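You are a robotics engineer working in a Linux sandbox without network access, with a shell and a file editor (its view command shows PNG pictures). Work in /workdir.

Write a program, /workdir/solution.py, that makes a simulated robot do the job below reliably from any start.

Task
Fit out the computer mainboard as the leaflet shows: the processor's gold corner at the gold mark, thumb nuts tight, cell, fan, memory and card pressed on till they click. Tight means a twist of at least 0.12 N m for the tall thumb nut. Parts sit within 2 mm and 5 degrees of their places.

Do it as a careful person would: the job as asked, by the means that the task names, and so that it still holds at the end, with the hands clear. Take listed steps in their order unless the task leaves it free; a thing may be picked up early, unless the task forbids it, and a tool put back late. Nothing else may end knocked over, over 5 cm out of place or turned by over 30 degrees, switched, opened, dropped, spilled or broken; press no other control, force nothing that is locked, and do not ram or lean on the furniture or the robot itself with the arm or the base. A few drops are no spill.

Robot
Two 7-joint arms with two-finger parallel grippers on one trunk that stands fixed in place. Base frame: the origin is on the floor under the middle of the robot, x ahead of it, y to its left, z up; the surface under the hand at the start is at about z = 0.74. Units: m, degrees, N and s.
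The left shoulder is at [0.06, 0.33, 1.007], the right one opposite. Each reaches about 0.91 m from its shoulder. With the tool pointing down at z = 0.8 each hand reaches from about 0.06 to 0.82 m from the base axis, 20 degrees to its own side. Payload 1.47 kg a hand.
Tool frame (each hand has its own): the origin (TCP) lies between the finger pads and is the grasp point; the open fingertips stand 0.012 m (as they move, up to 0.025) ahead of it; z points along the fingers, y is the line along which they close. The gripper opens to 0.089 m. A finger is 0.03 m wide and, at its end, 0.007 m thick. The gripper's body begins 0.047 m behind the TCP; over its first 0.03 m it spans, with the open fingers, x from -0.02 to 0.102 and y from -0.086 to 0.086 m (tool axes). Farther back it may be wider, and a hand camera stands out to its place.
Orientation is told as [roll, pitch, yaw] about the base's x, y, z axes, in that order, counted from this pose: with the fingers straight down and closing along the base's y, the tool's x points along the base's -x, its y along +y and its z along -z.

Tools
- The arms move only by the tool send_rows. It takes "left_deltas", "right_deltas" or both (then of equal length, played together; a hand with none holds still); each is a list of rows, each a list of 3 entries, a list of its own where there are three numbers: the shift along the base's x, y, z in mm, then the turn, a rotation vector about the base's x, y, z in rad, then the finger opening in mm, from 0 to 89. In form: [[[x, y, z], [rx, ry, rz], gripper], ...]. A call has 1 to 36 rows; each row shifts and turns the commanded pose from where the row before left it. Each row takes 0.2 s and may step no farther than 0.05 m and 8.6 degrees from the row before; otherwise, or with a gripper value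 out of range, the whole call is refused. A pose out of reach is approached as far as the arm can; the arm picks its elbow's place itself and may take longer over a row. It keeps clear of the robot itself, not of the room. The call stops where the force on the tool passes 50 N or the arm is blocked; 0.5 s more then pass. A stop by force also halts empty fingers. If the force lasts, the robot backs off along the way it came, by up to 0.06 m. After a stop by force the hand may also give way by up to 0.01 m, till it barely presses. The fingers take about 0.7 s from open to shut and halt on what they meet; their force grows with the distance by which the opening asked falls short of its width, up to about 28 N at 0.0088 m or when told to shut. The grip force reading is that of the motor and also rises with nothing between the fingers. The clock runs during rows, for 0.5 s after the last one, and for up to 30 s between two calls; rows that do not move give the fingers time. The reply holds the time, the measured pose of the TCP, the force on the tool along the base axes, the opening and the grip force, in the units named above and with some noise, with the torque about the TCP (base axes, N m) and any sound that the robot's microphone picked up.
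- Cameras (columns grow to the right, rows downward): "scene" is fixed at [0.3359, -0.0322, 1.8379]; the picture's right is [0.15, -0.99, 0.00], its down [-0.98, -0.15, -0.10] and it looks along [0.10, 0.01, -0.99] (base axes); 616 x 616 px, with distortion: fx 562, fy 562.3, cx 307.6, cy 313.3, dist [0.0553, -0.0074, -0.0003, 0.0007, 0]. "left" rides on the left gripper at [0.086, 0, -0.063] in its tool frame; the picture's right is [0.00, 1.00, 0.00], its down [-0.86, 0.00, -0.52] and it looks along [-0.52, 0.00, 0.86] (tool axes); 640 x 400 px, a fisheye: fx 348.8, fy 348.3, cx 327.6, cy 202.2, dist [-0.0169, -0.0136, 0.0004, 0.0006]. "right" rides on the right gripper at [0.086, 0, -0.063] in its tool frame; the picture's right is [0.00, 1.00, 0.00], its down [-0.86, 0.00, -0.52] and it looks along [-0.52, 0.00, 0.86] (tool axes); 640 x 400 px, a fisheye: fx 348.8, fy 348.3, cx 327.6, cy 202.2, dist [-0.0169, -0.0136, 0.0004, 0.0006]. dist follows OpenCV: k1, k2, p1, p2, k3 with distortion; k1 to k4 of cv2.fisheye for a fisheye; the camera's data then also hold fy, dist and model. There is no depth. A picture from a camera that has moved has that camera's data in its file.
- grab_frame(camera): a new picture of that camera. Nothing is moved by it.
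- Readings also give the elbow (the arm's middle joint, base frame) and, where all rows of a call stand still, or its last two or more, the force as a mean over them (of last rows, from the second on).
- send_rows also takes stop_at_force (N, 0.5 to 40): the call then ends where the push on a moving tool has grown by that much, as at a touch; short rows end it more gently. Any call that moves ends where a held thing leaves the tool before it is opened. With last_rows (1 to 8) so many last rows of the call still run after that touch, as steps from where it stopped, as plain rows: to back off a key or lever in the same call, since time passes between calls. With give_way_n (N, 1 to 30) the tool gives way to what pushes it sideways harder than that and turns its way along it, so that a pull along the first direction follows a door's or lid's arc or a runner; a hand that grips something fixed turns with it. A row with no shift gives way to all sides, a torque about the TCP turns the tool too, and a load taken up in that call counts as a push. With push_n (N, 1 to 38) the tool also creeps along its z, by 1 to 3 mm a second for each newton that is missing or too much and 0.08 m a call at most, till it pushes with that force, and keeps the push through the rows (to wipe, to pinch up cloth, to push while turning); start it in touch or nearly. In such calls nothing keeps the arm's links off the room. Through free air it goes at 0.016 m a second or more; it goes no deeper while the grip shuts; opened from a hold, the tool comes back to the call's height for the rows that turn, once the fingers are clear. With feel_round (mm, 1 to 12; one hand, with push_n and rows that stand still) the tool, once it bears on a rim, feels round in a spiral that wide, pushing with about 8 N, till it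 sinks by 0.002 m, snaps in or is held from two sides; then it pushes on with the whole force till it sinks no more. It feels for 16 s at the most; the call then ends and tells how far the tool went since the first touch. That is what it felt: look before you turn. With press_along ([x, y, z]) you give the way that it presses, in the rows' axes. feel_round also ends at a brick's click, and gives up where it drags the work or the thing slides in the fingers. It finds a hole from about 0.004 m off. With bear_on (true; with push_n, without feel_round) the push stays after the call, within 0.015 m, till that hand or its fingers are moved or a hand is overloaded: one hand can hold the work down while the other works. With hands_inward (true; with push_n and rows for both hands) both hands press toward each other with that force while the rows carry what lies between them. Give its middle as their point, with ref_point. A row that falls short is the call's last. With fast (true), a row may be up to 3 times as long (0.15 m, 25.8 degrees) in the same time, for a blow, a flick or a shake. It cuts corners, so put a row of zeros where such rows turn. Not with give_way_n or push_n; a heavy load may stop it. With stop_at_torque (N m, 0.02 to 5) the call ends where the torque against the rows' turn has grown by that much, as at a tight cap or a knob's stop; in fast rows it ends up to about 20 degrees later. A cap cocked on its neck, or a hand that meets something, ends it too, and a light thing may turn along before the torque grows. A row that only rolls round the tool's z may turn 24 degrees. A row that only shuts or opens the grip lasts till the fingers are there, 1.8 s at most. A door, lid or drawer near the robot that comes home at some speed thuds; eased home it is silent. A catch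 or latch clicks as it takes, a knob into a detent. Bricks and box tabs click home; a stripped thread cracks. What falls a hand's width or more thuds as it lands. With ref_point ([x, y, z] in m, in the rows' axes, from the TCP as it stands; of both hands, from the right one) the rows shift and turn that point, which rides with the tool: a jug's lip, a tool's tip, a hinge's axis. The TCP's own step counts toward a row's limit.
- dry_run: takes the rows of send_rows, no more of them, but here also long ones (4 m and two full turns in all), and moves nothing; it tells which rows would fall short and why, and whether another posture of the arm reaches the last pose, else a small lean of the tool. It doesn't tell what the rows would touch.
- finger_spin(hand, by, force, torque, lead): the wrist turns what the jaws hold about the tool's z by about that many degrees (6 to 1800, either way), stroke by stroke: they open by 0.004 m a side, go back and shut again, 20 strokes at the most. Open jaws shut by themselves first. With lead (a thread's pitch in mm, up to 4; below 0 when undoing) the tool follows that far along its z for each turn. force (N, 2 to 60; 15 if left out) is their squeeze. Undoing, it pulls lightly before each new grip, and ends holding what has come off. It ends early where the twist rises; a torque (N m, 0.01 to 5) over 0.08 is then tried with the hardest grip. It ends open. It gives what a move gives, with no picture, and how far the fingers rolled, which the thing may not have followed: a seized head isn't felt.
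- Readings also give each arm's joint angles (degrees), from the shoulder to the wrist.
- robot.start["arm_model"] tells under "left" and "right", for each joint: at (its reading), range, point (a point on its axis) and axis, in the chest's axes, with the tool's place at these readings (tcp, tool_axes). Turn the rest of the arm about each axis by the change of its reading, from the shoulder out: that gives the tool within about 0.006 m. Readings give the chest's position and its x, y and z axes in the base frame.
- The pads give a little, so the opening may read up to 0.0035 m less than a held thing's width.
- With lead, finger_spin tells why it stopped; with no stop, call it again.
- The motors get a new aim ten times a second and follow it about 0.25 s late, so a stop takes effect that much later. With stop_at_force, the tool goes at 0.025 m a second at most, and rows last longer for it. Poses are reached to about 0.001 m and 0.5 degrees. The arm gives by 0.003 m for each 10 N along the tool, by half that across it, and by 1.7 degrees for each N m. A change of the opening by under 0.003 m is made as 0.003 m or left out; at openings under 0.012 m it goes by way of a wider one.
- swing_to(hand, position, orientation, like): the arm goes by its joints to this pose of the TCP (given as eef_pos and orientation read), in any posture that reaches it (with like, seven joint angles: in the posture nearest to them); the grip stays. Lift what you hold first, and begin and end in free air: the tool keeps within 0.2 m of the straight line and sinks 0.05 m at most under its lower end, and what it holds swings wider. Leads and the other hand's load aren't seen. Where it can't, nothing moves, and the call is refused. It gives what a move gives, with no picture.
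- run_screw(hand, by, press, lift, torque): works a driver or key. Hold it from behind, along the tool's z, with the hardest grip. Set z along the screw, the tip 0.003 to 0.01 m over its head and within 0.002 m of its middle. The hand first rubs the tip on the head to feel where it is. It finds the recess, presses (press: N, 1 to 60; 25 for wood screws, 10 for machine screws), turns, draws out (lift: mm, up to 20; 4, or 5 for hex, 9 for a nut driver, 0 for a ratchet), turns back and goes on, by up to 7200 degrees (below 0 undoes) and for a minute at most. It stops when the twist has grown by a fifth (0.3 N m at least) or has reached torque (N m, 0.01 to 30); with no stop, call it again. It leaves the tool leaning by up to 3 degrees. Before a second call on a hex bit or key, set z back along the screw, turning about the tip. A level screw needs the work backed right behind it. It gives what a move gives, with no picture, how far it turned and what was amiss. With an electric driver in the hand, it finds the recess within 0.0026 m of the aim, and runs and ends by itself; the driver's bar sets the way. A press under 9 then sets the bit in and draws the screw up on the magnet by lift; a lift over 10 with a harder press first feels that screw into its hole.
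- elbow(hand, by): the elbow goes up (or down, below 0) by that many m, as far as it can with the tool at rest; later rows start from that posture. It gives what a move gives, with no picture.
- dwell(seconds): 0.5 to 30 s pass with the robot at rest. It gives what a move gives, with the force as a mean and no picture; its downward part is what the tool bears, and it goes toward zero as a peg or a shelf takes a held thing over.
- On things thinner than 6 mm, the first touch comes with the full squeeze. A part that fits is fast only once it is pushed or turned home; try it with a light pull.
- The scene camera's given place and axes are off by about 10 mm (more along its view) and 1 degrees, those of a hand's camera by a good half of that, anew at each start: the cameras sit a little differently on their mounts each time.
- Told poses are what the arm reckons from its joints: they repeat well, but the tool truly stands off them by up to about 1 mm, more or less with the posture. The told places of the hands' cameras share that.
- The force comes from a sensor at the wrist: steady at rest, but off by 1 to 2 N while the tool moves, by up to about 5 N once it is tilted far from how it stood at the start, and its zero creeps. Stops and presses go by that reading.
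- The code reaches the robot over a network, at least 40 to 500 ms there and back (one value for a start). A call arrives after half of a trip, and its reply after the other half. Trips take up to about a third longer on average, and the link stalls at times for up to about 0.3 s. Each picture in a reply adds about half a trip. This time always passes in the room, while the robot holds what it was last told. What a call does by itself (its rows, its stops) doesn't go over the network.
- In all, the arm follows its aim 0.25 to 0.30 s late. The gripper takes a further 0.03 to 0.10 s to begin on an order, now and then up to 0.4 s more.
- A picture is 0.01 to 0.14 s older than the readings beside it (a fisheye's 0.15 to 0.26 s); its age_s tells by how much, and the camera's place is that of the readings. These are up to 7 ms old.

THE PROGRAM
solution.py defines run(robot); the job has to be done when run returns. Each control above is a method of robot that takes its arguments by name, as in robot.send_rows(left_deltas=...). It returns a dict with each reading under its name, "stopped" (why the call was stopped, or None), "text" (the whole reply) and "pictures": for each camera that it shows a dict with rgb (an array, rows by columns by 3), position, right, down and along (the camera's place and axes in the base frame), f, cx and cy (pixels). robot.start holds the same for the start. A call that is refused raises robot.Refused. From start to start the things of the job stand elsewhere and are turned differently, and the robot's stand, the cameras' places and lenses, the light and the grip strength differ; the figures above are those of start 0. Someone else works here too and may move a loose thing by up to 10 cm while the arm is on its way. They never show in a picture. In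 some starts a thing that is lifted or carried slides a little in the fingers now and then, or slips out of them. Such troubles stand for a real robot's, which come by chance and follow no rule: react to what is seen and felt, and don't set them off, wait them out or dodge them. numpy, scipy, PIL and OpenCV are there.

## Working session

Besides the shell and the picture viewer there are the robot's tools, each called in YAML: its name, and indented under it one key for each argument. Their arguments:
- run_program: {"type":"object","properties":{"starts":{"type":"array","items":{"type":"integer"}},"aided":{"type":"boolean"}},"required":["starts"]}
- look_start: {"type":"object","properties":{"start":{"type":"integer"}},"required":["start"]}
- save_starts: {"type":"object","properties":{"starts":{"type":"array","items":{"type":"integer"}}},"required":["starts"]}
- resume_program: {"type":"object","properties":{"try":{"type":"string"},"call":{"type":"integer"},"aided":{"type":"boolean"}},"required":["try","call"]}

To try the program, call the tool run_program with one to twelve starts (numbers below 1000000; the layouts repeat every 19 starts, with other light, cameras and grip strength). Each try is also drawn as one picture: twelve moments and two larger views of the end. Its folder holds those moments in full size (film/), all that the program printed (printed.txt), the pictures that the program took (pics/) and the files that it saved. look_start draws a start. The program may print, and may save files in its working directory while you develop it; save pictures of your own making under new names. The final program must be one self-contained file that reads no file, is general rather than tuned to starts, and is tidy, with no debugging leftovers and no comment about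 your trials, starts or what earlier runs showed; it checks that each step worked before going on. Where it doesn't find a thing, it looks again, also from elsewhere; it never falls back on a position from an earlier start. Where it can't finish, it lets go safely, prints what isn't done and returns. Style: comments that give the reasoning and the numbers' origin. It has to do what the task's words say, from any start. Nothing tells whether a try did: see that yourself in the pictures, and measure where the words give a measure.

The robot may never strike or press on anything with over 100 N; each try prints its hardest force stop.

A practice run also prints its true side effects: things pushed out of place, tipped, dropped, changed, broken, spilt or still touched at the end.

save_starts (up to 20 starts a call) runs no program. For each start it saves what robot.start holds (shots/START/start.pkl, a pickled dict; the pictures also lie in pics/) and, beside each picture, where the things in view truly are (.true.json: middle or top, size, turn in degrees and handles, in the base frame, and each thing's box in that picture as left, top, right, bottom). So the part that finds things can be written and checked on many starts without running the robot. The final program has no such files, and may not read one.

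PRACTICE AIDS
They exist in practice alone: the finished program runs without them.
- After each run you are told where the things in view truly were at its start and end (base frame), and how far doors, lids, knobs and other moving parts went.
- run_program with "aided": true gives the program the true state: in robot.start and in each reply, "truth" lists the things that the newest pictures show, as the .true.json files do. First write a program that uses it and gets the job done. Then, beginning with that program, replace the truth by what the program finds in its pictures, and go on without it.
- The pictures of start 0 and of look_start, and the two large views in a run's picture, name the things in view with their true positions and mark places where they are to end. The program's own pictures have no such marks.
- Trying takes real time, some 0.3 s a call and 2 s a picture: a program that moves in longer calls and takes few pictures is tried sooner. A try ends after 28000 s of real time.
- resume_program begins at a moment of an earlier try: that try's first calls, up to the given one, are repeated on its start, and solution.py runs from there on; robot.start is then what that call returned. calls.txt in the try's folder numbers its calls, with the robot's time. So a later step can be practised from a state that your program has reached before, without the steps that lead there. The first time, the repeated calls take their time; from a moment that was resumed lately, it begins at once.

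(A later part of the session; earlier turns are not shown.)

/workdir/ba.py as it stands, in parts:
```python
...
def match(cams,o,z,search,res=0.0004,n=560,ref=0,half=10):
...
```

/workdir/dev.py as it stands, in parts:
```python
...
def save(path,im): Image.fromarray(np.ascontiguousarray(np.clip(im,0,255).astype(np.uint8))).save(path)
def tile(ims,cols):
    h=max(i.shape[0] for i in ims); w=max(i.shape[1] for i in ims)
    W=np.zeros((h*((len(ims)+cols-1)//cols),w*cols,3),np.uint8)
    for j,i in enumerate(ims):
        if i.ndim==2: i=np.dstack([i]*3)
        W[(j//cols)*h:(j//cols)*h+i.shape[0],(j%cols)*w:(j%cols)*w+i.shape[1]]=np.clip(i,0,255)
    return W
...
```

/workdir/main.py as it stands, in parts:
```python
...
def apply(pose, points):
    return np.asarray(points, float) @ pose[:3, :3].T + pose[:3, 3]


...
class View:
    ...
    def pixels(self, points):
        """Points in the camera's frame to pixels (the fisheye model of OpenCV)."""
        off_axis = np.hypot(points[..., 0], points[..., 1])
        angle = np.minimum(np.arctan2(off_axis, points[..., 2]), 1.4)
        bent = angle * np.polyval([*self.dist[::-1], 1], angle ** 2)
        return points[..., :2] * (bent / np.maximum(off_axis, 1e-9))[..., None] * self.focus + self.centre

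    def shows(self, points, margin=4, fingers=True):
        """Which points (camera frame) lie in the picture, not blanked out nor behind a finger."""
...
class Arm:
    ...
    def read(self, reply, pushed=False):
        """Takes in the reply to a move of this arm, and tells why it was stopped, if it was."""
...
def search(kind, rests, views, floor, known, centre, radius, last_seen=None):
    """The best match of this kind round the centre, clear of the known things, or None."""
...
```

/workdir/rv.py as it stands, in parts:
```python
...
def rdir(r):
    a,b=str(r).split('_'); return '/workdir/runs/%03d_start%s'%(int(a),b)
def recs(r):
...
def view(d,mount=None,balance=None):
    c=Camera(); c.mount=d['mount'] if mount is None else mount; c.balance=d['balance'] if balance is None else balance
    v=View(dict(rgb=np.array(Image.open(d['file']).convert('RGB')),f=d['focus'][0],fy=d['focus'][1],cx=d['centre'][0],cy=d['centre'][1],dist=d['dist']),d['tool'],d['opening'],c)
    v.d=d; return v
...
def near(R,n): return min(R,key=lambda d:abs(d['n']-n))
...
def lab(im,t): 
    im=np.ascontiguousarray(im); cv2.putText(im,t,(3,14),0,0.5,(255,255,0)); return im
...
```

```bash
cd /workdir; G='@ (DROP|GIVEUP|DONE|setback|PLAN|examine|note|hold|put_down|seek)' W=200 ./lg 24_96 | grep -A32 'GIVEUP fan' | cut -c1-200; echo; G='@ (DROP|GIVEUP|DONE|setback|PLAN|examine|note|hold|put_down|seek)' W=200 ./lg 24_104 | grep -A32 'DROP spacer' | head -50
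```

```text
@ GIVEUP fan the fan could not be fitted
@ PLAN memory stick [429.1 0.3 743.9] left g80(O w34 c0.0) > g0(F w7 c0.0) cost 5.0 to [54. 21.4 1.] 0s 08:13:07
@ examine memory stick [454.6 -1.6 742.6] yaw 167.9 tilt 95.1 share 0.54 ev 45 rest 3 TRUE-mid [-8.9 1.3 1.9] tilt 90 yaw 75.0 moved [8.8 -1.6 -2.8]
@ setback the memory stick lies otherwise than it seemed
@ PLAN memory stick [429.3 160.9 744.5] left g96(O w34 c0.0) > g6(F w7 c1.3) cost 6.8 to [54. 21.4 1.] 1s 08:13:17
@ examine memory stick [454.3 159. 742.8] yaw 160.0 tilt 93.3 share 0.58 ev 66 rest 3 TRUE-mid [-8.6 0.7 1.2] tilt 90 yaw 97.0 moved [8.3 -1.6 -2.7]
@ setback the memory stick lies otherwise than it seemed
@ PLAN memory stick [437.9 -1.3 745.1] right g144(O w34 c0.0) > g6(F w7 c1.3) cost 6.9 to [54. 21.4 1.] 0s 08:13:28
@ examine memory stick [454.5 -5.9 740.2] yaw 165.5 tilt 95.7 share 0.53 ev 51 rest 3 TRUE-mid [-8.8 5.4 4.4] tilt 90 yaw 75.0 moved [-0.1 -4.1 -6.5]
@ setback the memory stick lies otherwise than it seemed
@ PLAN memory stick [437.6 159.3 745.3] right g132(O w34 c1.3) > g4(F w7 c0.7) cost 5.6 to [54. 21.4 1.] 0s 08:13:39
@ examine memory stick [454.7 159.5 750.] yaw -167.9 tilt 106.2 share 0.57 ev 48 rest 3 TRUE-mid [-9.7 -0.3 -2.3] tilt 90 yaw 97.0 moved [1.1 0.9 0.]
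@ setback the memory stick lies otherwise than it seemed
@ PLAN memory stick [437.8 -5.4 742.6] left g137(M w34 c0.0) STAGE cost 17.6 to [-35.1 -181.6 -13.1] 10s 08:14:21
@ examine memory stick [412.9 1.1 743.] yaw 8.1 tilt 89.9 share 0.61 ev 57 rest 2 TRUE-mid [-0.7 -0.6 -0.] tilt 90 yaw 75.0 moved [-8.2 6. 0.4]
@ setback the memory stick lies otherwise than it seemed
@ PLAN memory stick [429.7 0.6 743.1] left g96(O w34 c0.0) > g6(F w7 c1.3) cost 6.1 to [54. 21.4 1.] 1s 08:14:37
@ examine memory stick [454.3 -2.3 741.8] yaw 151.1 tilt 92.6 share 0.58 ev 65 rest 3 TRUE-mid [-8.6 1.8 2.] tilt 90 yaw 75.0 moved [8. -2.5 -2.1]
@ setback the memory stick lies otherwise than it seemed
@ PLAN memory stick [437.6 -1.8 745.] right g132(O w34 c1.3) > g4(F w7 c0.7) cost 5.4 to [54. 21.4 1.] 1s 08:14:48
@ examine memory stick [454.6 -1.4 748.8] yaw -169.6 tilt 104.3 share 0.62 ev 58 rest 3 TRUE-mid [-9.4 0.5 -1.7] tilt 90 yaw 75.0 moved [0.8 1.3 -0.4]
@ setback the memory stick lies otherwise than it seemed
@ PLAN memory stick [438.4 -0.5 748.7] left g156(O w34 c1.3) > g0(F w7 c0.0) cost 7.9 to [54. 21.4 1.] 1s 08:15:03
@ examine memory stick [412.8 1. 742.7] yaw -14.8 tilt 88.8 share 0.75 ev 92 rest 2 TRUE-mid [-0.5 -0.5 -0.1] tilt 90 yaw 75.0 moved [-8.9 1.1 -5.6]
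@ setback the memory stick lies otherwise than it seemed
@ PLAN memory stick [429.5 0.5 743.6] left g96(O w34 c0.0) > g6(F w7 c1.3) cost 6.5 to [54. 21.4 1.] 1s 08:15:19
@ examine memory stick [454.3 -2.1 741.1] yaw 98.7 tilt 90.3 share 0.56 ev 60 rest 3 TRUE-mid [-8.6 1.5 1.9] tilt 90 yaw 75.0 moved [8.1 -2.1 -2.6]
@ setback the memory stick lies otherwise than it seemed
@ PLAN memory stick [437.6 -1.5 744.8] left g136(O w34 c0.0) > g26(F w7 c1.3) cost 3.9 to [54. 21.4 1.] 1s 08:15:30
@ examine memory stick [414. 3.4 741.6] yaw 168.1 tilt 92.9 share 0.54 ev 46 rest 2 TRUE-mid [-1.7 -2.9 2.3] tilt 90 yaw 75.0 moved [-6.9 4.5 -4.1]
@ setback the memory stick lies otherwise than it seemed
@ PLAN memory stick [430.7 2.9 744.5] left g108(O w34 c1.3) > g0(F w7 c0.0) cost 6.1 to [54. 21.4 1.] 1s 08:15:43
@ examine memory stick [412.9 1.2 742.8] yaw -34.6 tilt 89.3 share 0.62 ev 77 rest 2 TRUE-mid [-0.7 -0.7 0.] tilt 90 yaw 75.0 moved [-1.1 -2.2 -1.5]

@ DROP spacer at [103.1 -31.5 45.2]
@ setback the spacer has slipped out of the fingers
@ seek spacer [682.5 166.2 807.4]
@ note True spacer [698.6 255.2 745.6] yaw 59.7 tilt 90.4 share 0.73 ev 45 rest 2 TRUE-mid [-0.8 -1.1 0.5] tilt 90 yaw 34.0
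@ PLAN spacer [597.1 493.9 746.] left g0(F w12 c0.0) cost 0.3 to [19.5 -5.5 4.] 1s 07:36:23
@ examine spacer [596.9 493.5 740.] yaw -0.0 tilt 0.0 share 0.87 ev 60 rest 0 TRUE-mid [0.1 -0.5 -0.] tilt 0 yaw 95.0 moved [-0.1 -0.4 0.]
@ hold True 11.2 of 12.0 [0.2 0. 0.]
@ DONE spacer
@ PLAN spacer [510.8 413.4 749.7] left g0(F w12 c0.0) cost 0.5 to [19.5 69.5 4.] 0s 07:37:07
@ examine spacer [510.5 413.5 743.8] yaw 1.1 tilt 0.0 share 0.99 ev 73 rest 0 TRUE-mid [-0.5 -0.5 0.2] tilt 0 yaw -130.0 moved [-0.2 0.2 0.1]
@ hold True 12.0 of 12.0 [-0.7 0. -0.2]
@ DONE spacer
@ PLAN spacer [603.5 368.9 750.] left g0(F w12 c0.0) cost 2.5 to [-55.5 -5.5 4.] 0s 07:37:50
@ examine spacer [603.2 368.3 744.] yaw 0.0 tilt 0.0 share 0.96 ev 71 rest 0 TRUE-mid [-0.2 -0.3 0.] tilt 0 yaw -83.0 moved [-0.3 -0.6 0.]
@ hold True 11.2 of 12.0 [-0.1 0. -0.7]
@ DONE spacer
@ PLAN spacer [701.8 250.1 745.5] left g22(S w12 c0.0) STAGE cost 21.0 to [-131.6 207.7 -10.2] 4s 07:38:55
@ examine spacer [698.4 254.2 746.3] yaw 71.7 tilt 90.8 share 0.74 ev 46 rest 2 TRUE-mid [-0.7 -0.1 -0.2] tilt 90 yaw 34.0 moved [-0.1 -1. 0.7]
@ hold True 11.2 of 12.0 [0.3 -0. -0.4]
@ put_down
@ seek spacer [440.5 -0.6 745.8]
@ note True spacer [444.3 2.6 745.5] yaw -124.6 tilt 87.8 share 0.78 ev 36 rest 2 TRUE-mid [-0.1 0.7 0.3] tilt 90 yaw 135.0
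@ PLAN spacer [440.1 -1.7 745.7] left g21(O w12 c0.0) > g14(F w12 c4.0) cost 10.4 to [-55.5 69.5 4.] 0s 07:39:43
@ examine None moved None
@ setback the spacer is not where it was
@ seek spacer [440.1 -1.7 745.7]
@ note True spacer [389.2 25. 746.] yaw -136.7 tilt 92.5 share 0.78 ev 20 rest 2 TRUE-mid [-0.3 0.7 0.3] tilt 90 yaw 135.0
@ PLAN spacer [393.3 29.3 745.7] left g21(O w12 c0.0) > g14(F w12 c4.0) cost 8.5 to [-55.5 69.5 4.] 0s 07:40:07
@ examine spacer [397.6 33.9 745.8] yaw 19.2 tilt 91.0 share 0.74 ev 46 rest 2 TRUE-mid [-0.3 0.3 0.3] tilt 90 yaw 135.0 moved [0. 0.3 0.]
@ setback the spacer lies otherwise than it seemed
@ PLAN spacer [393.3 29.7 745.7] left g21(O w12 c0.0) > g14(F w12 c4.0) cost 8.6 to [-55.5 69.5 4.] 0s 07:40:21
@ examine spacer [389.4 25.7 745.2] yaw -130.8 tilt 91.3 share 0.69 ev 40 rest 2 TRUE-mid [-0.6 0.1 0.9] tilt 90 yaw 135.0 moved [0.3 0.2 -0.7]
@ setback the spacer lies otherwise than it seemed
```

```bash
cd /workdir; cat > sm.py <<'E'
import sys,re,glob
# compact story of a run
for a in sys.argv[1:]:
    r,_,s=a.partition('_')
    for f in sorted(glob.glob('runs/%03d_start%s/log.txt'%(int(r),s or '*')),key=lambda p:int(p.split('start')[1].split('/')[0])):
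        out=[];n=0
        for l in open(f):
            m=re.match(r'#(\d+)',l)
            if m: n=int(m.group(1))
            if not l.startswith('@'): continue
            l=re.sub(r'\s+',' ',l[2:].strip()); t=None
            if l.startswith('DONE'): t='+'+l[5:].split()[-1]
            elif l.startswith('DROP'): t='\n  #%d DROP '%n+l[5:]
            elif l.startswith('GIVEUP'): t='#%d GIVEUP(%s)\n  '%(n,l[7:].split(' ',1)[1][-32:])
            elif l.startswith('CRASH'): t='CRASH'
            elif l.startswith('END'): t='\n  '+l
            elif l.startswith('put_down'): t='stage'
            elif l.startswith('setback'):
                for k,v in (('otherwise','oth'),('slipped','SLIP#%d'%n),('not where','gone'),('not get hold','nohold'),('does not go in','notin'),('no free way','noway'),('not stayed','notstayed'),('slid too far','slid'),('does not show','noboard')):
                    if k in l: t=v;break
                else: t='[#%d %s]'%(n,l[8:80])
            if t:
                if out and out[-1][0]==t: out[-1][1]+=1
                else: out.append([t,1])
        print('==',f.split('/')[1],' '.join(t+('x%d'%c if c>1 else '') for t,c in out))
E
python3 sm.py 24_104 24_105 24_108 24_109 24_110 24_111 24_112 24_113
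```

```text
== 024_start104 +processor +cell 
  #183 DROP spacer at [103.1 -31.5 45.2] SLIP#185 +spacerx3 stage gone othx14 #392 GIVEUP(the spacer could not be fitted)
   +sink +nut 
  #552 DROP thumb nut at [-48.7 101.8 67.9] SLIP#554 +nutx2 
  #680 DROP thumb nut at [-7.1 24.7 87.7] SLIP#682 othx4 nohold othx2 gone othx7 #803 GIVEUP(he thumb nut could not be fitted)
   
  #829 DROP fan at [-254.9 -3. 101.1] SLIP#831 #866 GIVEUP(s where neither hand can take it)
   stagex2 
  #969 DROP memory stick at [21.5 44.9 81.7] SLIP#971 othx2 stage oth nohold oth +stick [#1163 the right arm was stopped (right hand): the arm was blocked; the command] [#1164 the right arm was stopped (right hand): the arm was blocked; the command] 
  #1220 DROP memory stick at [-183. 249.5 48. ] SLIP#1222 slid stage +stick 
  #1427 DROP card at [-83.7 -43.3 95.8] SLIP#1429 #1578 GIVEUP(no card was found)
   
  END left: {} calls 1580 3658 s wall, 464 s cpu 247 MB
== 024_start105 +processor +cell gone 
  #194 DROP spacer at [-80.8 57.9 45.7] SLIP#196 +spacer 
  #242 DROP spacer at [ -78.9 -109.2 45.5] SLIP#244 SLIP#337 +spacer stage othx15 #501 GIVEUP(the spacer could not be fitted)
   gone oth gone stage othx12 #699 GIVEUP(the spacer could not be fitted)
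   
  #722 DROP heat sink at [ 77.8 -11.2 42.4] SLIP#724 +sink +nut oth +nutx2 SLIP#982 nohold gone #1043 GIVEUP(s where neither hand can take it)
   +fan +stickx2 +card 
  END left: {} calls 1247 2583 s wall, 276 s cpu 254 MB
== 024_start108 +processor notstayed +cell 
  #268 DROP spacer at [-57.8 34.3 52.1] SLIP#270 +spacer 
  #316 DROP spacer at [-4.3 79.4 52.5] SLIP#318 +spacerx2 oth stage othx14 #479 GIVEUP(the spacer could not be fitted)
   
  #502 DROP heat sink at [ 41.4 -58.3 47.4] SLIP#504 +sink 
  #559 DROP thumb nut at [-99.3 -26.8 54.4] SLIP#561 +nut oth stage 
  #740 DROP thumb nut at [-70.5 -43.9 72. ] SLIP#742 othx4 gone +nut noholdx2 gone oth stage gone oth gonex2 oth gonex2 othx2 nohold oth #1182 GIVEUP(he thumb nut could not be fitted)
   gone othx4 nohold othx10 #1315 GIVEUP(he thumb nut could not be fitted)
   stage +fan 
  #1411 DROP memory stick at [124.3 -35.2 51.3] SLIP#1413 +stick #1556 GIVEUP(s where neither hand can take it)
   
  #1599 DROP card at [ -4.9 -103.6 35. ] SLIP#1601 +card 
  END left: {} calls 1660 3771 s wall, 625 s cpu 236 MB
== 024_start109 
  #103 DROP processor at [-103.8 7.5 55.5] SLIP#105 nohold othx2 nohold [#173 the left arm was stopped in row 3 (left hand): the held thing left the t] noholdx3 oth nohold othx2 nohold [#310 the left arm was stopped in row 1 (left hand): the held thing left the t] nohold #331 GIVEUP(he processor could not be fitted)
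   
  #355 DROP cell at [-157.3 -33.9 52.1] SLIP#357 oth [#380 the left arm was stopped in row 2 (left hand): the held thing left the t] SLIP#407 +cell 
  #473 DROP spacer at [-21.6 -34.8 52.1] SLIP#475 +spacerx4 +sink 
  #640 DROP thumb nut at [ 86.2 -35.2 92.7] SLIP#642 +nutx2 oth 
  #848 DROP thumb nut at [ 1.3 24.1 80.7] SLIP#850 oth stage +nut stage +nut 
  #1038 DROP fan at [137.8 11.3 77. ] SLIP#1040 nohold oth gonex5 oth gonex3 stage gone stage gone #1419 GIVEUP(the fan could not be fitted)
   oth +stick 
  #1668 DROP memory stick at [74.6 14.7 61.6] SLIP#1670 oth #1754 GIVEUP(s where neither hand can take it)
   +card 
  END left: {} calls 1842 4098 s wall, 626 s cpu 234 MB
== 024_start110 +processor 
  #139 DROP cell at [-183.9 -77.8 56.3] SLIP#141 othx2 stage gonex2 othx5 gone +cell 
  #459 DROP spacer at [ -62.7 -145.2 36.1] SLIP#461 +spacerx2 
  #536 DROP spacer at [-143.5 22.9 47.8] SLIP#538 +spacer 
  #587 DROP spacer at [-71.6 59.4 52.2] SLIP#589 #627 GIVEUP(s where neither hand can take it)
   SLIP#650 
  #668 DROP heat sink at [53.8 -8.4 65.7] SLIP#670 +sink SLIP#729 oth +nutx2 oth +nutx2 +fan 
  #1093 DROP memory stick at [ 34.3 -23.7 85. ] SLIP#1095 notin stage +stick othx2 +stick +card 
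  END left: {} calls 1479 2862 s wall, 304 s cpu 230 MB
== 024_start111 
  #104 DROP processor at [-82.3 7.3 63.6] SLIP#106 #261 GIVEUP(no processor was found)
   +cell +spacer 
  #353 DROP spacer at [-56.9 72.1 50.9] SLIP#355 +spacer 
  #402 DROP spacer at [-12.1 101.6 44.1] SLIP#404 gonex2 othx7 stage othx5 #584 GIVEUP(the spacer could not be fitted)
   othx16 #666 GIVEUP(the spacer could not be fitted)
   
  #691 DROP heat sink at [48.2 -6. 53.4] SLIP#693 notin stage notin stage notin stage notin stage notin stage notin stage notin stage notin stage notin stage notin stage notin stage notin stage notin stage notin stage notin #3110 GIVEUP(he heat sink could not be fitted)
   stage +nut 
  #3247 DROP thumb nut at [-31.4 96.5 72.3] SLIP#3249 +nut 
  #3320 DROP thumb nut at [-134.5 -19.3 48.6] SLIP#3322 +nutx2 
  #3442 DROP fan at [106.1 4.8 81. ] SLIP#3444 notin stage gonex7 oth gonex6 #4625 GIVEUP(the fan could not be fitted)
   
  #4660 DROP memory stick at [ 31.9 -49.3 86.2] SLIP#4662 notin stage oth nohold othx4 nohold stage othx7 #5072 GIVEUP(memory stick could not be fitted)
   othx16 #5967 GIVEUP(memory stick could not be fitted)
   notin stage #6300 GIVEUP(no card was found)
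   
  END left: {} calls 6302 9400 s wall, 1130 s cpu 285 MB
== 024_start112 
  #103 DROP processor at [-101.1 9.2 56.5] SLIP#105 nohold +processor 
  #182 DROP cell at [-124.9 -33.6 52.4] SLIP#184 othx2 nohold othx4 +cell +spacer 
  #341 DROP spacer at [-21.4 55.5 65.3] SLIP#343 +spacer 
  #389 DROP spacer at [-168.9 -19.8 49.1] SLIP#391 SLIP#411 +spacerx2 +sink SLIP#526 +nut oth 
  #657 DROP thumb nut at [ 20.5 -69.1 75.2] SLIP#659 +nut othx2 gone oth gone nohold oth stage gone nohold gone othx3 gone oth #889 GIVEUP(he thumb nut could not be fitted)
   othx4 nohold gonex2 nohold othx4 nohold gone #1081 GIVEUP(s where neither hand can take it)
   +fan othx5 nohold othx4 nohold othx5 #1273 GIVEUP(memory stick could not be fitted)
   #1380 GIVEUP(s where neither hand can take it)
   +card 
  END left: {} calls 1441 3678 s wall, 643 s cpu 240 MB
== 024_start113 
  #104 DROP processor at [-106.2 -9.7 59.5] SLIP#106 oth [#129 the left arm was stopped in row 2 (left hand): the held thing left the t] noholdx2 oth noholdx3 oth [#259 the left arm was stopped in row 2 (left hand): the held thing left the t] oth nohold othx3 #310 GIVEUP(he processor could not be fitted)
   +cell +spacerx3 SLIP#454 +spacer 
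  #506 DROP heat sink at [ 95.8 -31.9 40.3] SLIP#508 +sink 
  #632 DROP thumb nut at [-82.6 70.6 72.9] SLIP#634 +nutx2 stage +nut nohold stage othx11 nohold gonex2 #1102 GIVEUP(he thumb nut could not be fitted)
   
  #1127 DROP fan at [151.1 4.1 83.1] SLIP#1129 +fan 
  #1231 DROP memory stick at [ 52. -26.2 68.7] SLIP#1233 notin stage othx2 notin stage notin stage othx2 nohold othx2 [#1894 the left arm was stopped in row 3 (left hand): the held thing left the t] [#1896 the left arm was stopped (left hand): the held thing left the tool; the ] gone nohold othx2 #2001 GIVEUP(memory stick could not be fitted)
   notin stage notin stage oth nohold othx12 #2481 GIVEUP(memory stick could not be fitted)
   stage 
  #2536 DROP card at [ 58.4 -281.5 33.9] SLIP#2538 nohold oth +card 
  END left: {} calls 2651 5521 s wall, 673 s cpu 230 MB
```

```bash
cd /workdir; python3 sm.py 19 20 21 22 2>&1 | cut -c1-420 | head -70
```

```text
== 019_start1 
== 019_start2 
== 019_start3 
== 019_start4 
== 019_start5 
== 019_start6 
== 019_start7 
== 019_start8 
== 019_start9 
== 020_start0 
== 020_start4 
== 020_start10 
== 020_start11 
== 020_start12 
== 020_start13 
== 020_start14 
== 020_start15 
== 020_start16 
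== 020_start17 
== 020_start18 
== 021_start0 
  END left: {'spacer': 1, 'heat sink': 1, 'thumb nut': 4, 'fan': 1, 'memory stick': 2, 'card': 1} calls 303 763 s wall, 45 s cpu
== 021_start4 stage 
  END left: {} calls 861 2790 s wall, 67 s cpu
== 022_start0 
  END left: {} calls 949 2964 s wall, 66 s cpu 227 MB
== 022_start1 
  END left: {'processor': 1, 'cell': 1, 'spacer': 4, 'heat sink': 1, 'thumb nut': 4, 'fan': 1, 'memory stick': 2, 'card': 1} calls 203 530 s wall, 47 s cpu 195 MB
== 022_start2 stagex5 
  END left: {'thumb nut': 1, 'fan': 1, 'memory stick': 2, 'card': 1} calls 970 2772 s wall, 97 s cpu 214 MB
== 022_start3 stagex2 
  END left: {'memory stick': 1, 'card': 1} calls 1253 3672 s wall, 79 s cpu 214 MB
== 022_start5 
  END left: {'processor': 1, 'cell': 1, 'spacer': 4, 'heat sink': 1, 'thumb nut': 4, 'fan': 1, 'memory stick': 2, 'card': 1} calls 76 166 s wall, 2 s cpu 179 MB
== 022_start6 
  END left: {'processor': 1, 'cell': 1, 'spacer': 4, 'heat sink': 1, 'thumb nut': 4, 'fan': 1, 'memory stick': 2, 'card': 1} calls 76 170 s wall, 3 s cpu 179 MB
== 022_start7 stagex2 
  END left: {} calls 977 2702 s wall, 89 s cpu 213 MB
== 022_start8 stage 
  END left: {} calls 1032 2935 s wall, 142 s cpu 216 MB
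== 022_start10 
  END left: {'spacer': 1, 'heat sink': 1, 'thumb nut': 4, 'fan': 1, 'memory stick': 2, 'card': 1} calls 321 759 s wall, 53 s cpu 235 MB
== 022_start11 stagex3 
  END left: {} calls 879 2318 s wall, 77 s cpu 240 MB
== 022_start12 stage 
  END left: {} calls 864 2333 s wall, 65 s cpu 208 MB
== 022_start13 stagex3 
  END left: {'memory stick': 1, 'card': 1} calls 1249 4066 s wall, 88 s cpu 233 MB
```

```bash
cd /workdir; for f in runs/0{19,20,21,22,23,24}_start*/log.txt; do python3 - $f <<'E'
import sys,re
L=open(sys.argv[1]).read().split('\n')
part=None
for i,l in enumerate(L):
    if l.startswith('@ PLAN') or l.startswith('PLAN'): part=l[:40]
    if re.search('slipped',l) and ('setback' in l or '022' in sys.argv[1] or '01' in sys.argv[1]):
        if any('DROP' in x for x in L[max(0,i-6):i]): continue
        prev=[x for x in L[max(0,i-3):i] if x.startswith('#')]
        print(sys.argv[1].split('/')[1],part,'|',re.sub(r'\s+',' ',prev[-1])[:170] if prev else l[:100])
E
done; grep -l 'left the tool' runs/0{1,2}*/log.txt | tr '\n' ' '
```

```text
022_start1 @ PLAN processor [560.2 155.4 753.5] lef | #91 t=195 L swing -> [647.6, -10.9, 836.4] [0.1, 0.0, 90.3] F [-0.3, 0.0, 0.1] T [-0.01, -0.02, -0.01] o20.1 0.1 q [29, 50, 1, 64, -1, 66, -59] ['stopped (left hand): the
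022_start2 @ PLAN thumb nut [749.5 172.5 750.5] lef | #290 t=549 R send_ 6 rows [ 0.6 -1. 126.2] 0deg g7.7 -> [421.1, -26.6, 986.6] [-0.5, -41.4, 90.1] F [-0.2, 0.8, -0.5] T [-0.03, 0.04, -0.09] o8.1 0.0 q [22, -12, 5, 136, 
022_start8 @ PLAN heat sink [ 337.9 -118.6  759.5]  | #270 t=469 L swing -> [545.5, -30.9, 838.0] [-0.8, 6.0, 103.7] F [3.6, 7.2, 0.7] T [-0.62, 0.29, -0.05] o45.5 0.2 q [35, 30, 1, 99, 4, 46, -43] ['stopped (left hand): the
022_start8 @ PLAN thumb nut [673.8 334.2 753. ] lef | #348 t=595 L send_ 6 rows [ 0. 0. 20.] 0deg g0.0 -> [668.2, 328.2, 790.8] [-0.3, -5.7, 74.1] F [-0.6, 0.6, 0.4] T [-0.09, -0.08, -0.01] o0.0 21.6 q [0, 37, 2, 95, -10, 46
023_start1 @ PLAN cell [560.  240.3 752.5] left g0( | #162 t=318 L swing -> [579.8, 148.3, 834.9] [0.4, 0.1, 115.8] F [-0.1, -1.3, -0.4] T [0.12, 0.04, 0.0] o9.9 0.1 q [18, 24, 1, 108, 0, 48, -45] ['stopped (left hand): the 
024_start105 @ PLAN spacer [557.9 121.4 758.2] left g | #337 t=570 L send_ 3 rows [ 0.6 -0.5 -5.1] 0deg g2.0 -> [732.0, 40.9, 825.4] [0.2, 2.6, -174.4] F [-0.2, -1.0, -0.1] T [0.14, -0.03, 0.02] o1.9 0.1 q [24, 76, 0, 19, -1, 
024_start105 @ PLAN thumb nut [819.4 350.7 747.5] lef | #982 t=1766 L send_ 3 rows [ 0. 0. 25.] 0deg g0.0 -> [818.9, 363.2, 815.7] [14.3, 0.7, -112.9] F [-0.3, -1.2, -1.2] T [0.16, -0.08, 0.05] o0.0 20.2 q [-3, 62, -2, 50, 10,
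024_start109 @ PLAN cell [600.  266.4 744.4] left g4( | #407 t=854 L send_ 3 rows [ 0. 0.4 -4.7] 0deg g10.0 -> [561.5, 161.3, 798.7] [-0.2, 7.6, 88.1] F [0.5, -1.5, -0.5] T [0.21, 0.09, -0.03] o10.3 0.2 q [15, 24, 2, 116, 11, 
024_start110 @ PLAN heat sink [ 397.2 -238.6  759.6]  | #650 t=1053 R send_ 7 rows [ 0. 0. 20.] 0deg g45.5 {'stop_at_force': 10} -> [397.2, -238.3, 798.3] [0.1, 0.1, -125.4] F [-0.1, 0.2, 1.0] T [-0.06, -0.02, 0.0] o45.2 0.1 q
024_start110 @ PLAN thumb nut [718.7 175.7 748.8] lef | #729 t=1187 L send_ 3 rows [ 0. 0. 25.] 0deg g0.0 -> [711.9, 186.7, 814.3] [2.0, -0.4, -65.6] F [-0.2, -0.2, 0.0] T [0.02, -0.03, -0.02] o0.0 22.6 q [14, 47, -2, 74, 0, 5
024_start112 @ PLAN spacer [694.8 101.1 762.3] left g | #411 t=745 L send_ 3 rows [ 0. 0. 25.] 0deg g2.0 -> [692.9, 103.4, 832.7] [0.3, 7.4, 118.9] F [0.1, -0.2, -0.7] T [0.01, 0.0, 0.0] o2.0 0.0 q [17, 44, 1, 77, 5, 54, -46] 
024_start112 @ PLAN thumb nut [728.8 288.2 750.2] lef | #526 t=948 L swing -> [480.0, 15.7, 855.0] [-0.1, -36.0, -101.7] F [-2.5, 0.0, -1.7] T [-0.12, -0.14, 0.15] o0.0 21.0 q [24, 16, 2, 121, 52, 46, 66] ['heard: thud', 'stop
024_start113 @ PLAN spacer [483.2 421.8 745.8] left g | #454 t=830 L swing -> [586.1, 350.8, 832.3] [-0.4, 7.2, -113.9] F [5.3, -2.5, -0.1] T [0.16, 0.63, 0.05] o0.7 0.1 q [1, 19, -1, 117, -10, 42, 73] ['stopped (left hand): t
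024_start97 @ PLAN cell [606.6 290.6 752.6] left g0( | #189 t=342 L send_ 3 rows [ 0.1 0.4 13. ] 0deg g10.0 -> [607.6, 290.6, 825.9] [0.3, -0.1, 180.0] F [0.2, -0.1, 0.0] T [0.0, 0.04, 0.0] o9.9 0.2 q [4, 25, 0, 108, 1, 47, 4
runs/021_start0/log.txt runs/022_start1/log.txt runs/022_start2/log.txt runs/022_start8/log.txt runs/023_start1/log.txt runs/024_start105/log.txt runs/024_start109/log.txt runs/024_start110/log.txt runs/024_start112/log.txt runs/024_start113/log.txt runs/024_start97/log.txt 
```

```bash
cd /workdir; for s in 109 113 111; do echo == $s; G='@ (DROP|GIVEUP|setback|PLAN|examine|note|hold|put_down|seek|find)' W=170 ./lg 24_$s | grep -A9 'DROP proc'; done; python3 - <<'E'
from rv import *
ims=[]
for r,ns in (('24_109',(108,122)),('24_113',(109,122)),('24_111',(109,113))):
    R=recs(r)
    for n in ns:
        d=near(R,n); v=view(d); t=[t for t in d['truth'] or [] if t['name']=='processor']
        if not t: ims.append(lab(cv2.resize(v.raw,(400,250)),'%s %d none'%(r,d['n']))); continue
        p=v.pixels(apply(inv(v.pose),np.multiply(t[0]['centre'],1000))); x,y=np.int32(p)
        M=np.array([[3,0,200-3*x],[0,3,150-3*y]],float)
        ims.append(lab(cv2.warpAffine(v.raw,M,(400,300),flags=cv2.INTER_CUBIC),'%s %d tilt %s'%(r,d['n'],t[0].get('tilt'))))
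        print(r,t)
save('v/a.png',tile(ims,3))
E
```

```text
== 109
@ DROP processor at [-103.8 7.5 55.5]
@ setback the processor has slipped out of the fingers
@ seek processor [621.8 172. 814.8]
@ note True processor [614.2 242.5 743.2] yaw -171.8 tilt 1.2 share 0.39 ev 31 rest 2B TRUE-mid [-0.2 0.5 -2.4] tilt 179 yaw 98.0
@ find_on_board processor True 8s
@ PLAN processor [614.2 242.5 745.4] left g8(F w30 c0.0) cost 4.3 to [-18. 32. 3.1] 0s 07:34:12
@ examine processor [614.4 242.8 743.] yaw -171.9 tilt 0.4 share 0.40 ev 27 rest 2B TRUE-mid [-0.3 0.2 -2.2] tilt 179 yaw 98.0 moved [0.1 0.3 -0.2]
@ hold False 19.6 of 30.2 
@ setback the fingers did not get hold of the processor
@ seek processor [614.3 242.8 745.2]
== 113
@ DROP processor at [-106.2 -9.7 59.5]
@ setback the processor has slipped out of the fingers
@ seek processor [655.1 126.6 817.7]
@ note True processor [632.2 193.3 744.9] yaw 103.5 tilt 5.5 share 0.40 ev 36 rest 2B TRUE-mid [-0.3 -0.1 -3.1] tilt 173 yaw 103.0
@ find_on_board processor True 7s
@ PLAN processor [632.3 193.1 747.1] left g16(F w30 c0.0) cost 0.5 to [-18. 32. 3.1] 0s 07:33:52
@ examine processor [632.6 193.4 745.4] yaw -76.4 tilt 5.8 share 0.42 ev 32 rest 2B TRUE-mid [-0.6 -0.1 -3.6] tilt 173 yaw 103.0 moved [0.3 -0. 0.5]
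@ setback the processor lies otherwise than it seemed
@ PLAN processor [632.6 193.1 747.6] left g0(F w30 c0.0) cost 0.2 to [-18. 32. 3.1] 0s 07:34:03
@ examine processor [632.6 193.4 744.9] yaw -76.4 tilt 6.2 share 0.40 ev 26 rest 2B TRUE-mid [-0.6 -0.1 -3.1] tilt 173 yaw 103.0 moved [0. 0. -0.5]
== 111
@ DROP processor at [-82.3 7.3 63.6]
@ setback the processor has slipped out of the fingers
@ seek processor [624.7 51. 822.7]
@ find_on_board processor False 4s
@ find processor False 0s
@ find_on_board processor False 4s
@ find processor False 0s
@ find_on_board processor False 4s
@ find processor False 0s
@ find_on_board processor False 4s
24_109 [{'name': 'processor', 'centre': [0.614, 0.243, 0.743], 'size': [0.037, 0.037, 0.004], 'yaw': 98.0, 'tilt': 179, 'foot_top_z': [0.74, 0.745]}]
24_109 [{'name': 'processor', 'centre': [0.614, 0.243, 0.743], 'size': [0.037, 0.037, 0.004], 'yaw': 98.0, 'tilt': 179, 'foot_top_z': [0.74, 0.745]}]
24_113 [{'name': 'processor', 'centre': [0.632, 0.193, 0.744], 'size': [0.037, 0.037, 0.004], 'yaw': 103.0, 'tilt': 173, 'foot_top_z': [0.739, 0.749]}]
24_113 [{'name': 'processor', 'centre': [0.632, 0.193, 0.744], 'size': [0.037, 0.037, 0.004], 'yaw': 103.0, 'tilt': 173, 'foot_top_z': [0.739, 0.749]}]
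24_111 [{'name': 'processor', 'centre': [0.608, 0.043, 0.763], 'size': [0.037, 0.037, 0.004], 'yaw': 134.0, 'tilt': 162, 'foot_top_z': [0.755, 0.772]}]
24_111 [{'name': 'processor', 'centre': [0.608, 0.043, 0.763], 'size': [0.037, 0.037, 0.004], 'yaw': 134.0, 'tilt': 162, 'foot_top_z': [0.755, 0.772]}]
```

View /workdir/v/a.png

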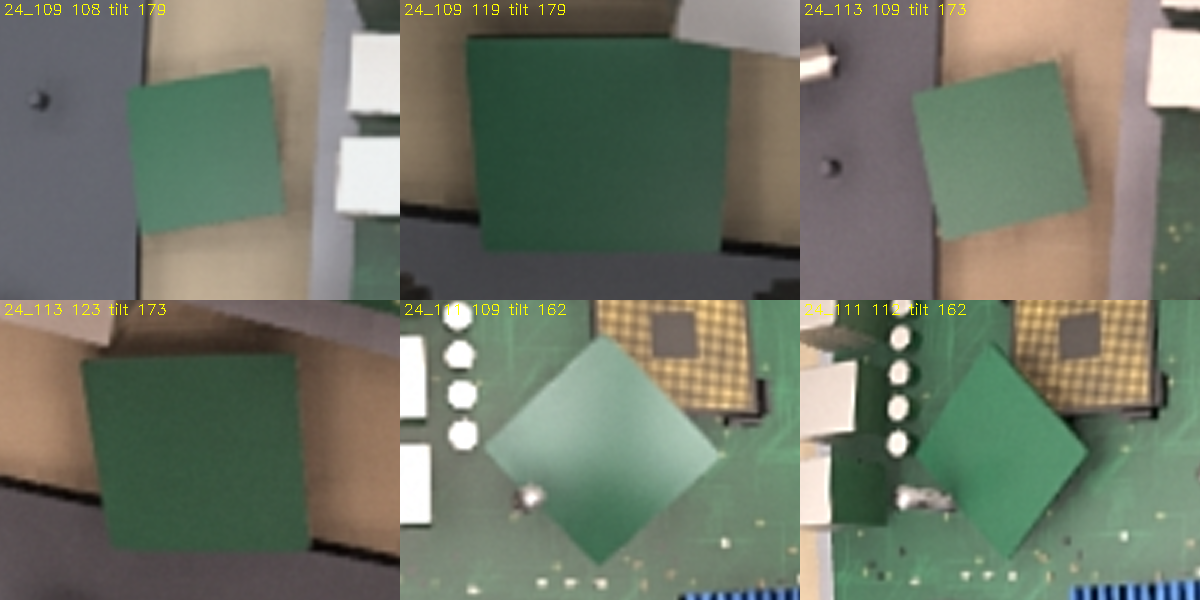

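```bash
cd /workdir; ls runs/024_start110 | head -20; cat > crops.py <<'E'
from rv import *
NM={'processor':'processor','cell':'coin cell','spacer':'nylon spacer','sink':'finned heat sink','nut':'tall thumb nut','fan':'square fan','stick':'memory stick','card':'network card'}
def crop(r,n,name,z=3,near_xy=None,size=(300,225),R=None):
    R=R or recs(r); d=near(R,n); v=view(d); T=[t for t in d['truth'] or [] if t['name']==NM[name]]
    if not T: return lab(cv2.resize(v.raw,size),'%s %d none'%(r,d['n']))
    ref=np.array(near_xy) if near_xy is not None else d['tool'][:2,3]
    t=min(T,key=lambda t:norm(np.multiply(t['centre'][:2],1000)-ref))
    x,y=v.pixels(apply(inv(v.pose),np.multiply(t['centre'],1000)))
    M=np.array([[z,0,size[0]/2-z*x],[0,z,size[1]/2-z*y]],float)
    return lab(cv2.warpAffine(v.raw,M,size,flags=cv2.INTER_CUBIC),'%s %d tilt %s z %d'%(r,d['n'],t.get('tilt'),1000*t['centre'][2]))
def exams(r,lo,hi,R=None):
    return [d['n'] for d in (R or recs(r)) if lo<=d['n']<=hi and 'examine' in d['stack']]
E
python3 - <<'E'
from crops import *
ims=[]
for r,lo in (('24_104',100),('24_97',190),('24_101',150),('24_109',358),('24_109',408),('24_110',142),('24_112',185),('23_1',163)):
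    R=recs(r); ns=exams(r,lo,lo+200,R)
    if r=='24_104': ns=[n for n in ns if n>115]
    for n in ns[:2]: ims.append(crop(r,n,'cell',4,R=R))
save('v/a.png',tile(ims,4))
E
```

```text
calls.txt
film
film.png
log.txt
pics
printed.txt
snapshot.py
solution.py
start.pkl
views.pkl
```

View /workdir/v/a.png

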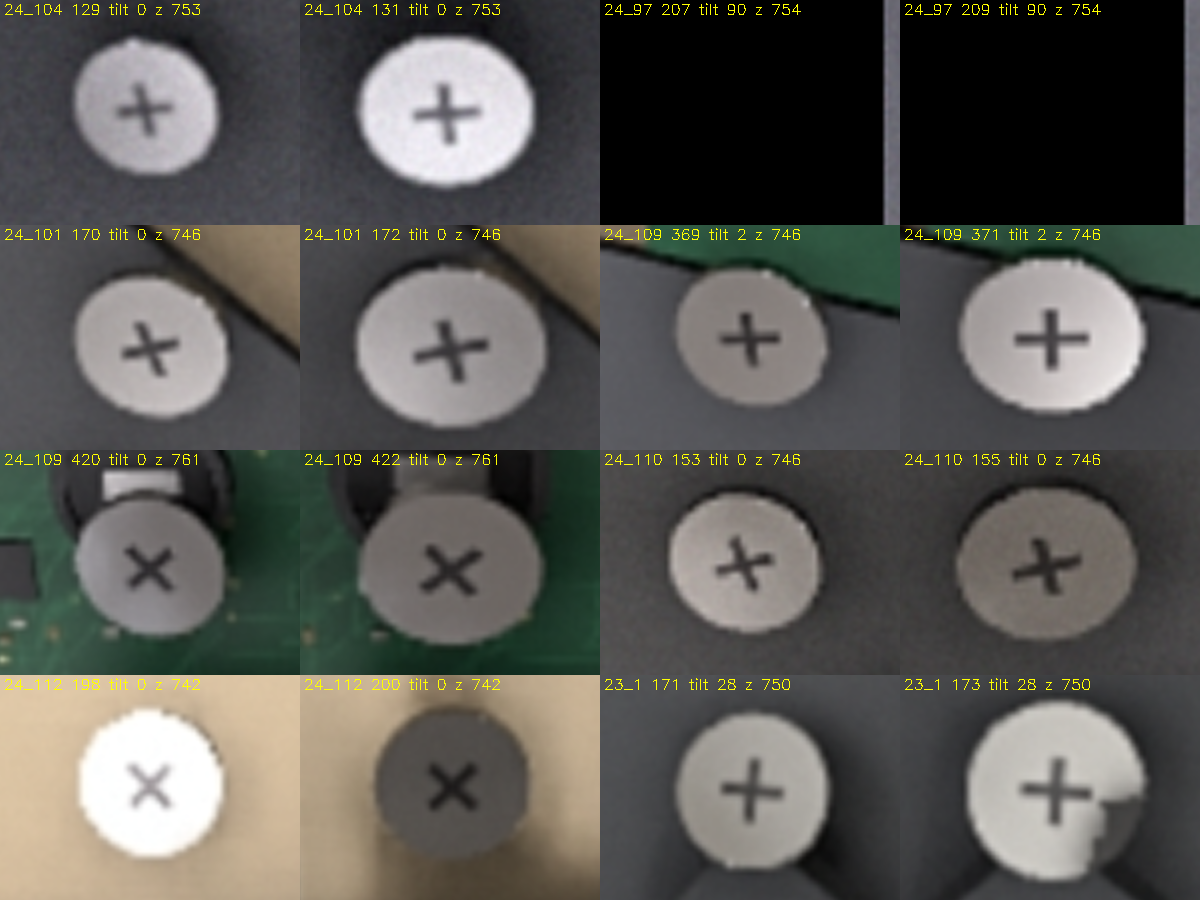

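```bash
cd /workdir; cat > aft.py <<'E'
"""after each slip of a kind: where the part truly came to rest, with a crop from the first good view"""
from crops import *
import re
def slips(r):
    n=0;out=[]
    for l in open(rdir(r)+'/log.txt'):
        m=re.match(r'#(\d+)',l)
        if m: n=int(m.group(1))
        m=re.match(r'@ setback the (.*) has slipped',l)
        if m: out.append([n,m.group(1).split()[-1]])
        m=re.match(r'@ seek [a-z ]*\[(.*)\]',l)
        if m and out and len(out[-1])==2: out[-1].append(np.array(m.group(1).split(),float))
    return [o for o in out if len(o)==3]
def cases(name,runs):
    for r in runs:
        R=recs(r)
        for n,k,p in slips(r):
            if k!=name: continue
            before=[d for d in R if d['n']<n]; after=[d for d in R if n<d['n']<n+40]
            d0=after[0]; known=[apply(q,KS[a].middle) for a,q,_ in d0['things'] if a.endswith(name)]+[apply(d0['board']@q,KS[a].middle) for a,q in d0['mounted'] if a.endswith(name)]
            best=None
            for d in after:
                v=view(d)
                for t in d['truth'] or []:
                    c=np.multiply(t['centre'],1000)
                    if t['name']==NM[name] and all(norm(c-q)>8 for q in known) and v.shows(apply(inv(v.pose),c[None]),30)[0] and best is None: best=d,t,c
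                if best: break
            yield r,n,p,R,best
if __name__=='__main__':
    runs=['24_%d'%s for s in (96,97,100,101,104,105,108,109,110,111,112,113)] if len(sys.argv)<4 else ['%s_%s'%(sys.argv[3],p.split('start')[1]) for p in sorted(glob.glob('runs/%03d_*'%int(sys.argv[3])))]
    ims=[]
    for r,n,p,R,best in cases(sys.argv[1],runs):
        if not best: print(r,n,'not seen'); continue
        d,t,c=best; print(r,n,'from',apply(inv(d['board']),p).round(),'to',apply(inv(d['board']),c).round(),'tilt',t.get('tilt'),'roll %.0f'%norm(c[:2]-p[:2]))
        ims.append(crop(r,d['n'],sys.argv[1],float(sys.argv[2]),c[:2],(250,200),R))
    save('v/a.png',tile(ims,5))
E
python3 aft.py spacer 2.5
```

```text
24_97 409 from [ -91. -124.   42.] to [-111. -147.  -11.] tilt 0 roll 31
24_97 458 from [-58.  -7.  58.] to [-85. -17.   6.] tilt 0 roll 29
24_101 227 from [13. 18. 54.] to [35. 43.  6.] tilt 180 roll 33
24_101 276 from [-188.  141.   75.] to [-213.  150.  -10.] tilt 0 roll 27
24_104 185 from [ 65. -19.  51.] to [149. -29. -10.] tilt 90 roll 85
24_105 196 from [-48.  38.  52.] to [-41.  72.   6.] tilt 90 roll 34
24_105 244 from [-70. -71.  52.] to [ -77. -102.   -3.] tilt 0 roll 32
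24_105 337 from [19. 69. 42.] to [16.  8.  6.] tilt 90 roll 62
24_108 270 from [-23.  16.  58.] to [-50.  28.   6.] tilt 0 roll 30
24_108 318 from [-5. 79. 58.] to [-9. 69.  6.] tilt 90 roll 12
24_109 475 from [ 11. -11.  57.] to [-16. -31.  14.] tilt 0 roll 34
24_110 461 from [ -42. -111.   42.] to [ -59. -133.  -10.] tilt 0 roll 28
24_110 538 from [-105.   10.   54.] to [-132.   18.   -9.] tilt 0 roll 28
24_110 589 from [-37.  81.  59.] to [-67.  73.   6.] tilt 0 roll 31
24_111 355 from [-17.  71.  57.] to [ 3. 67.  6.] tilt 90 roll 20
24_111 404 not seen
24_112 343 from [16. 69. 71.] to [-47.  74.   6.] tilt 180 roll 63
24_112 391 from [-129.  -15.   55.] to [-134.  -21.  -10.] tilt 180 roll 8
24_112 411 from [-46.  74.  51.] to [-47.  73.   6.] tilt 180 roll 1
24_113 454 from [-295.  -74.   50.] to [-323. -114.   -6.] tilt 0 roll 49
```

View /workdir/v/a.png

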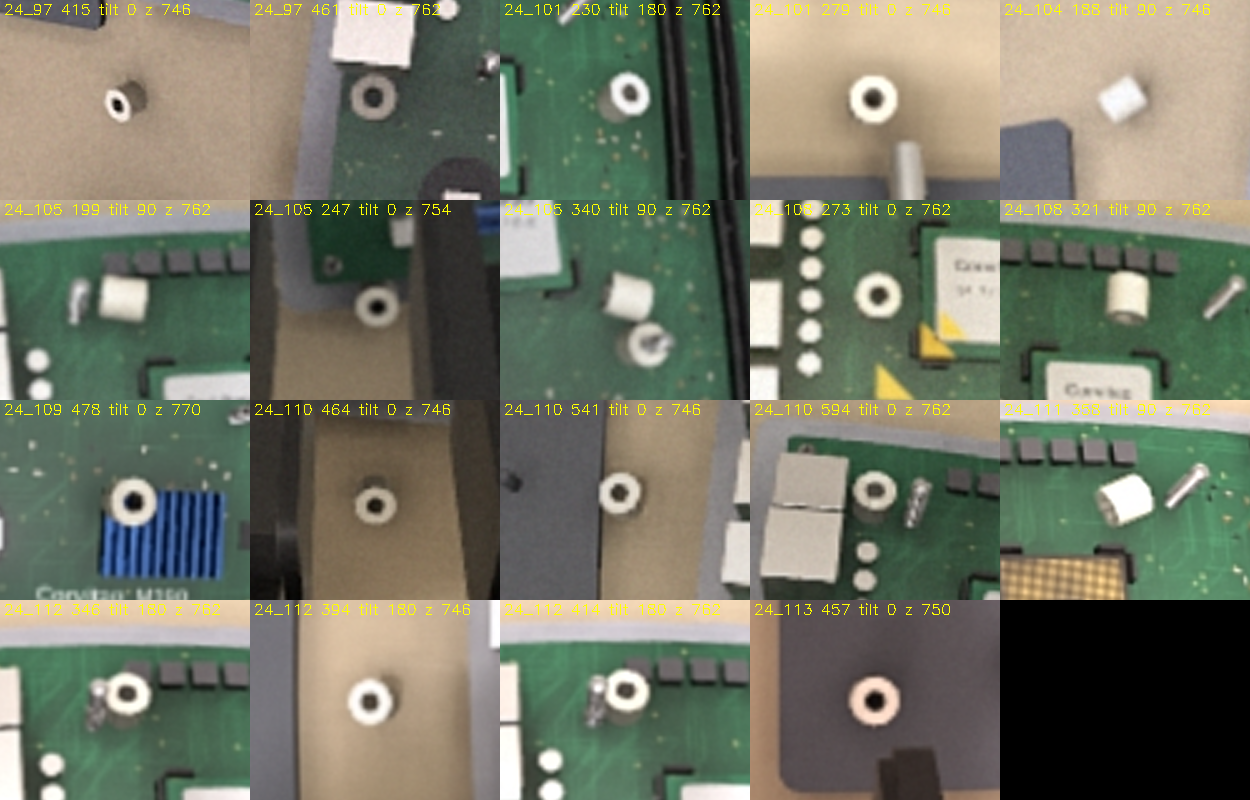

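```bash
cd /workdir; python3 aft.py nut 1.6
```

```text
24_96 354 from [-106.   18.   51.] to [-114.   72.   -9.] tilt 83 roll 54
24_96 505 from [ 13. -14.  86.] to [ -7. -63.  22.] tilt 180 roll 53
24_97 688 from [-12. -56. 113.] to [-135. -154.   -9.] tilt 82 roll 157
24_97 864 from [ 36. -99. 110.] to [-135. -153.   -8.] tilt 82 roll 179
24_97 954 from [ 16.  46. 101.] to [27. 23.  7.] tilt 83 roll 26
24_100 386 from [-13. -50.  57.] to [-12. -92.   7.] tilt 60 roll 42
24_101 566 from [-65.  -3.  98.] to [-27. -24.   8.] tilt 82 roll 43
24_101 683 from [ 73.   9. 102.] to [-27. -24.   8.] tilt 82 roll 106
24_104 554 from [-52.  61.  90.] to [-49.  92.  22.] tilt 0 roll 32
24_104 682 from [ 20.  -4. 110.] to [ 53. -57.   7.] tilt 83 roll 63
24_105 982 from [-282.  178.   37.] to [-276.  180.    6.] tilt 180 roll 6
24_108 561 from [-96. -72.  53.] to [-114.  -24.   -5.] tilt 96 roll 51
24_108 742 from [-60.  -3.  94.] to [-67.  -4.  14.] tilt 83 roll 6
24_109 642 from [ 93. -96. 101.] to [168. -16.  -6.] tilt 81 roll 109
24_109 850 from [ 13.  65. 103.] to [47. 44. 11.] tilt 78 roll 39
24_110 729 from [-217.   56.   37.] to [-159.   98.   -8.] tilt 82 roll 72
24_111 3249 from [-18.  47.  74.] to [-30.  86.  10.] tilt 93 roll 42
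24_111 3322 from [-107.  -73.   55.] to [-154.  -18.   -8.] tilt 82 roll 73
24_112 526 from [  54. -149.   87.] to [-281.  134.   -8.] tilt 78 roll 439
24_112 659 from [  36. -118.   91.] to [ -24. -106.   -0.] tilt 110 roll 61
24_113 634 from [-43.  69.  95.] to [-2. 68. 19.] tilt 120 roll 41
```

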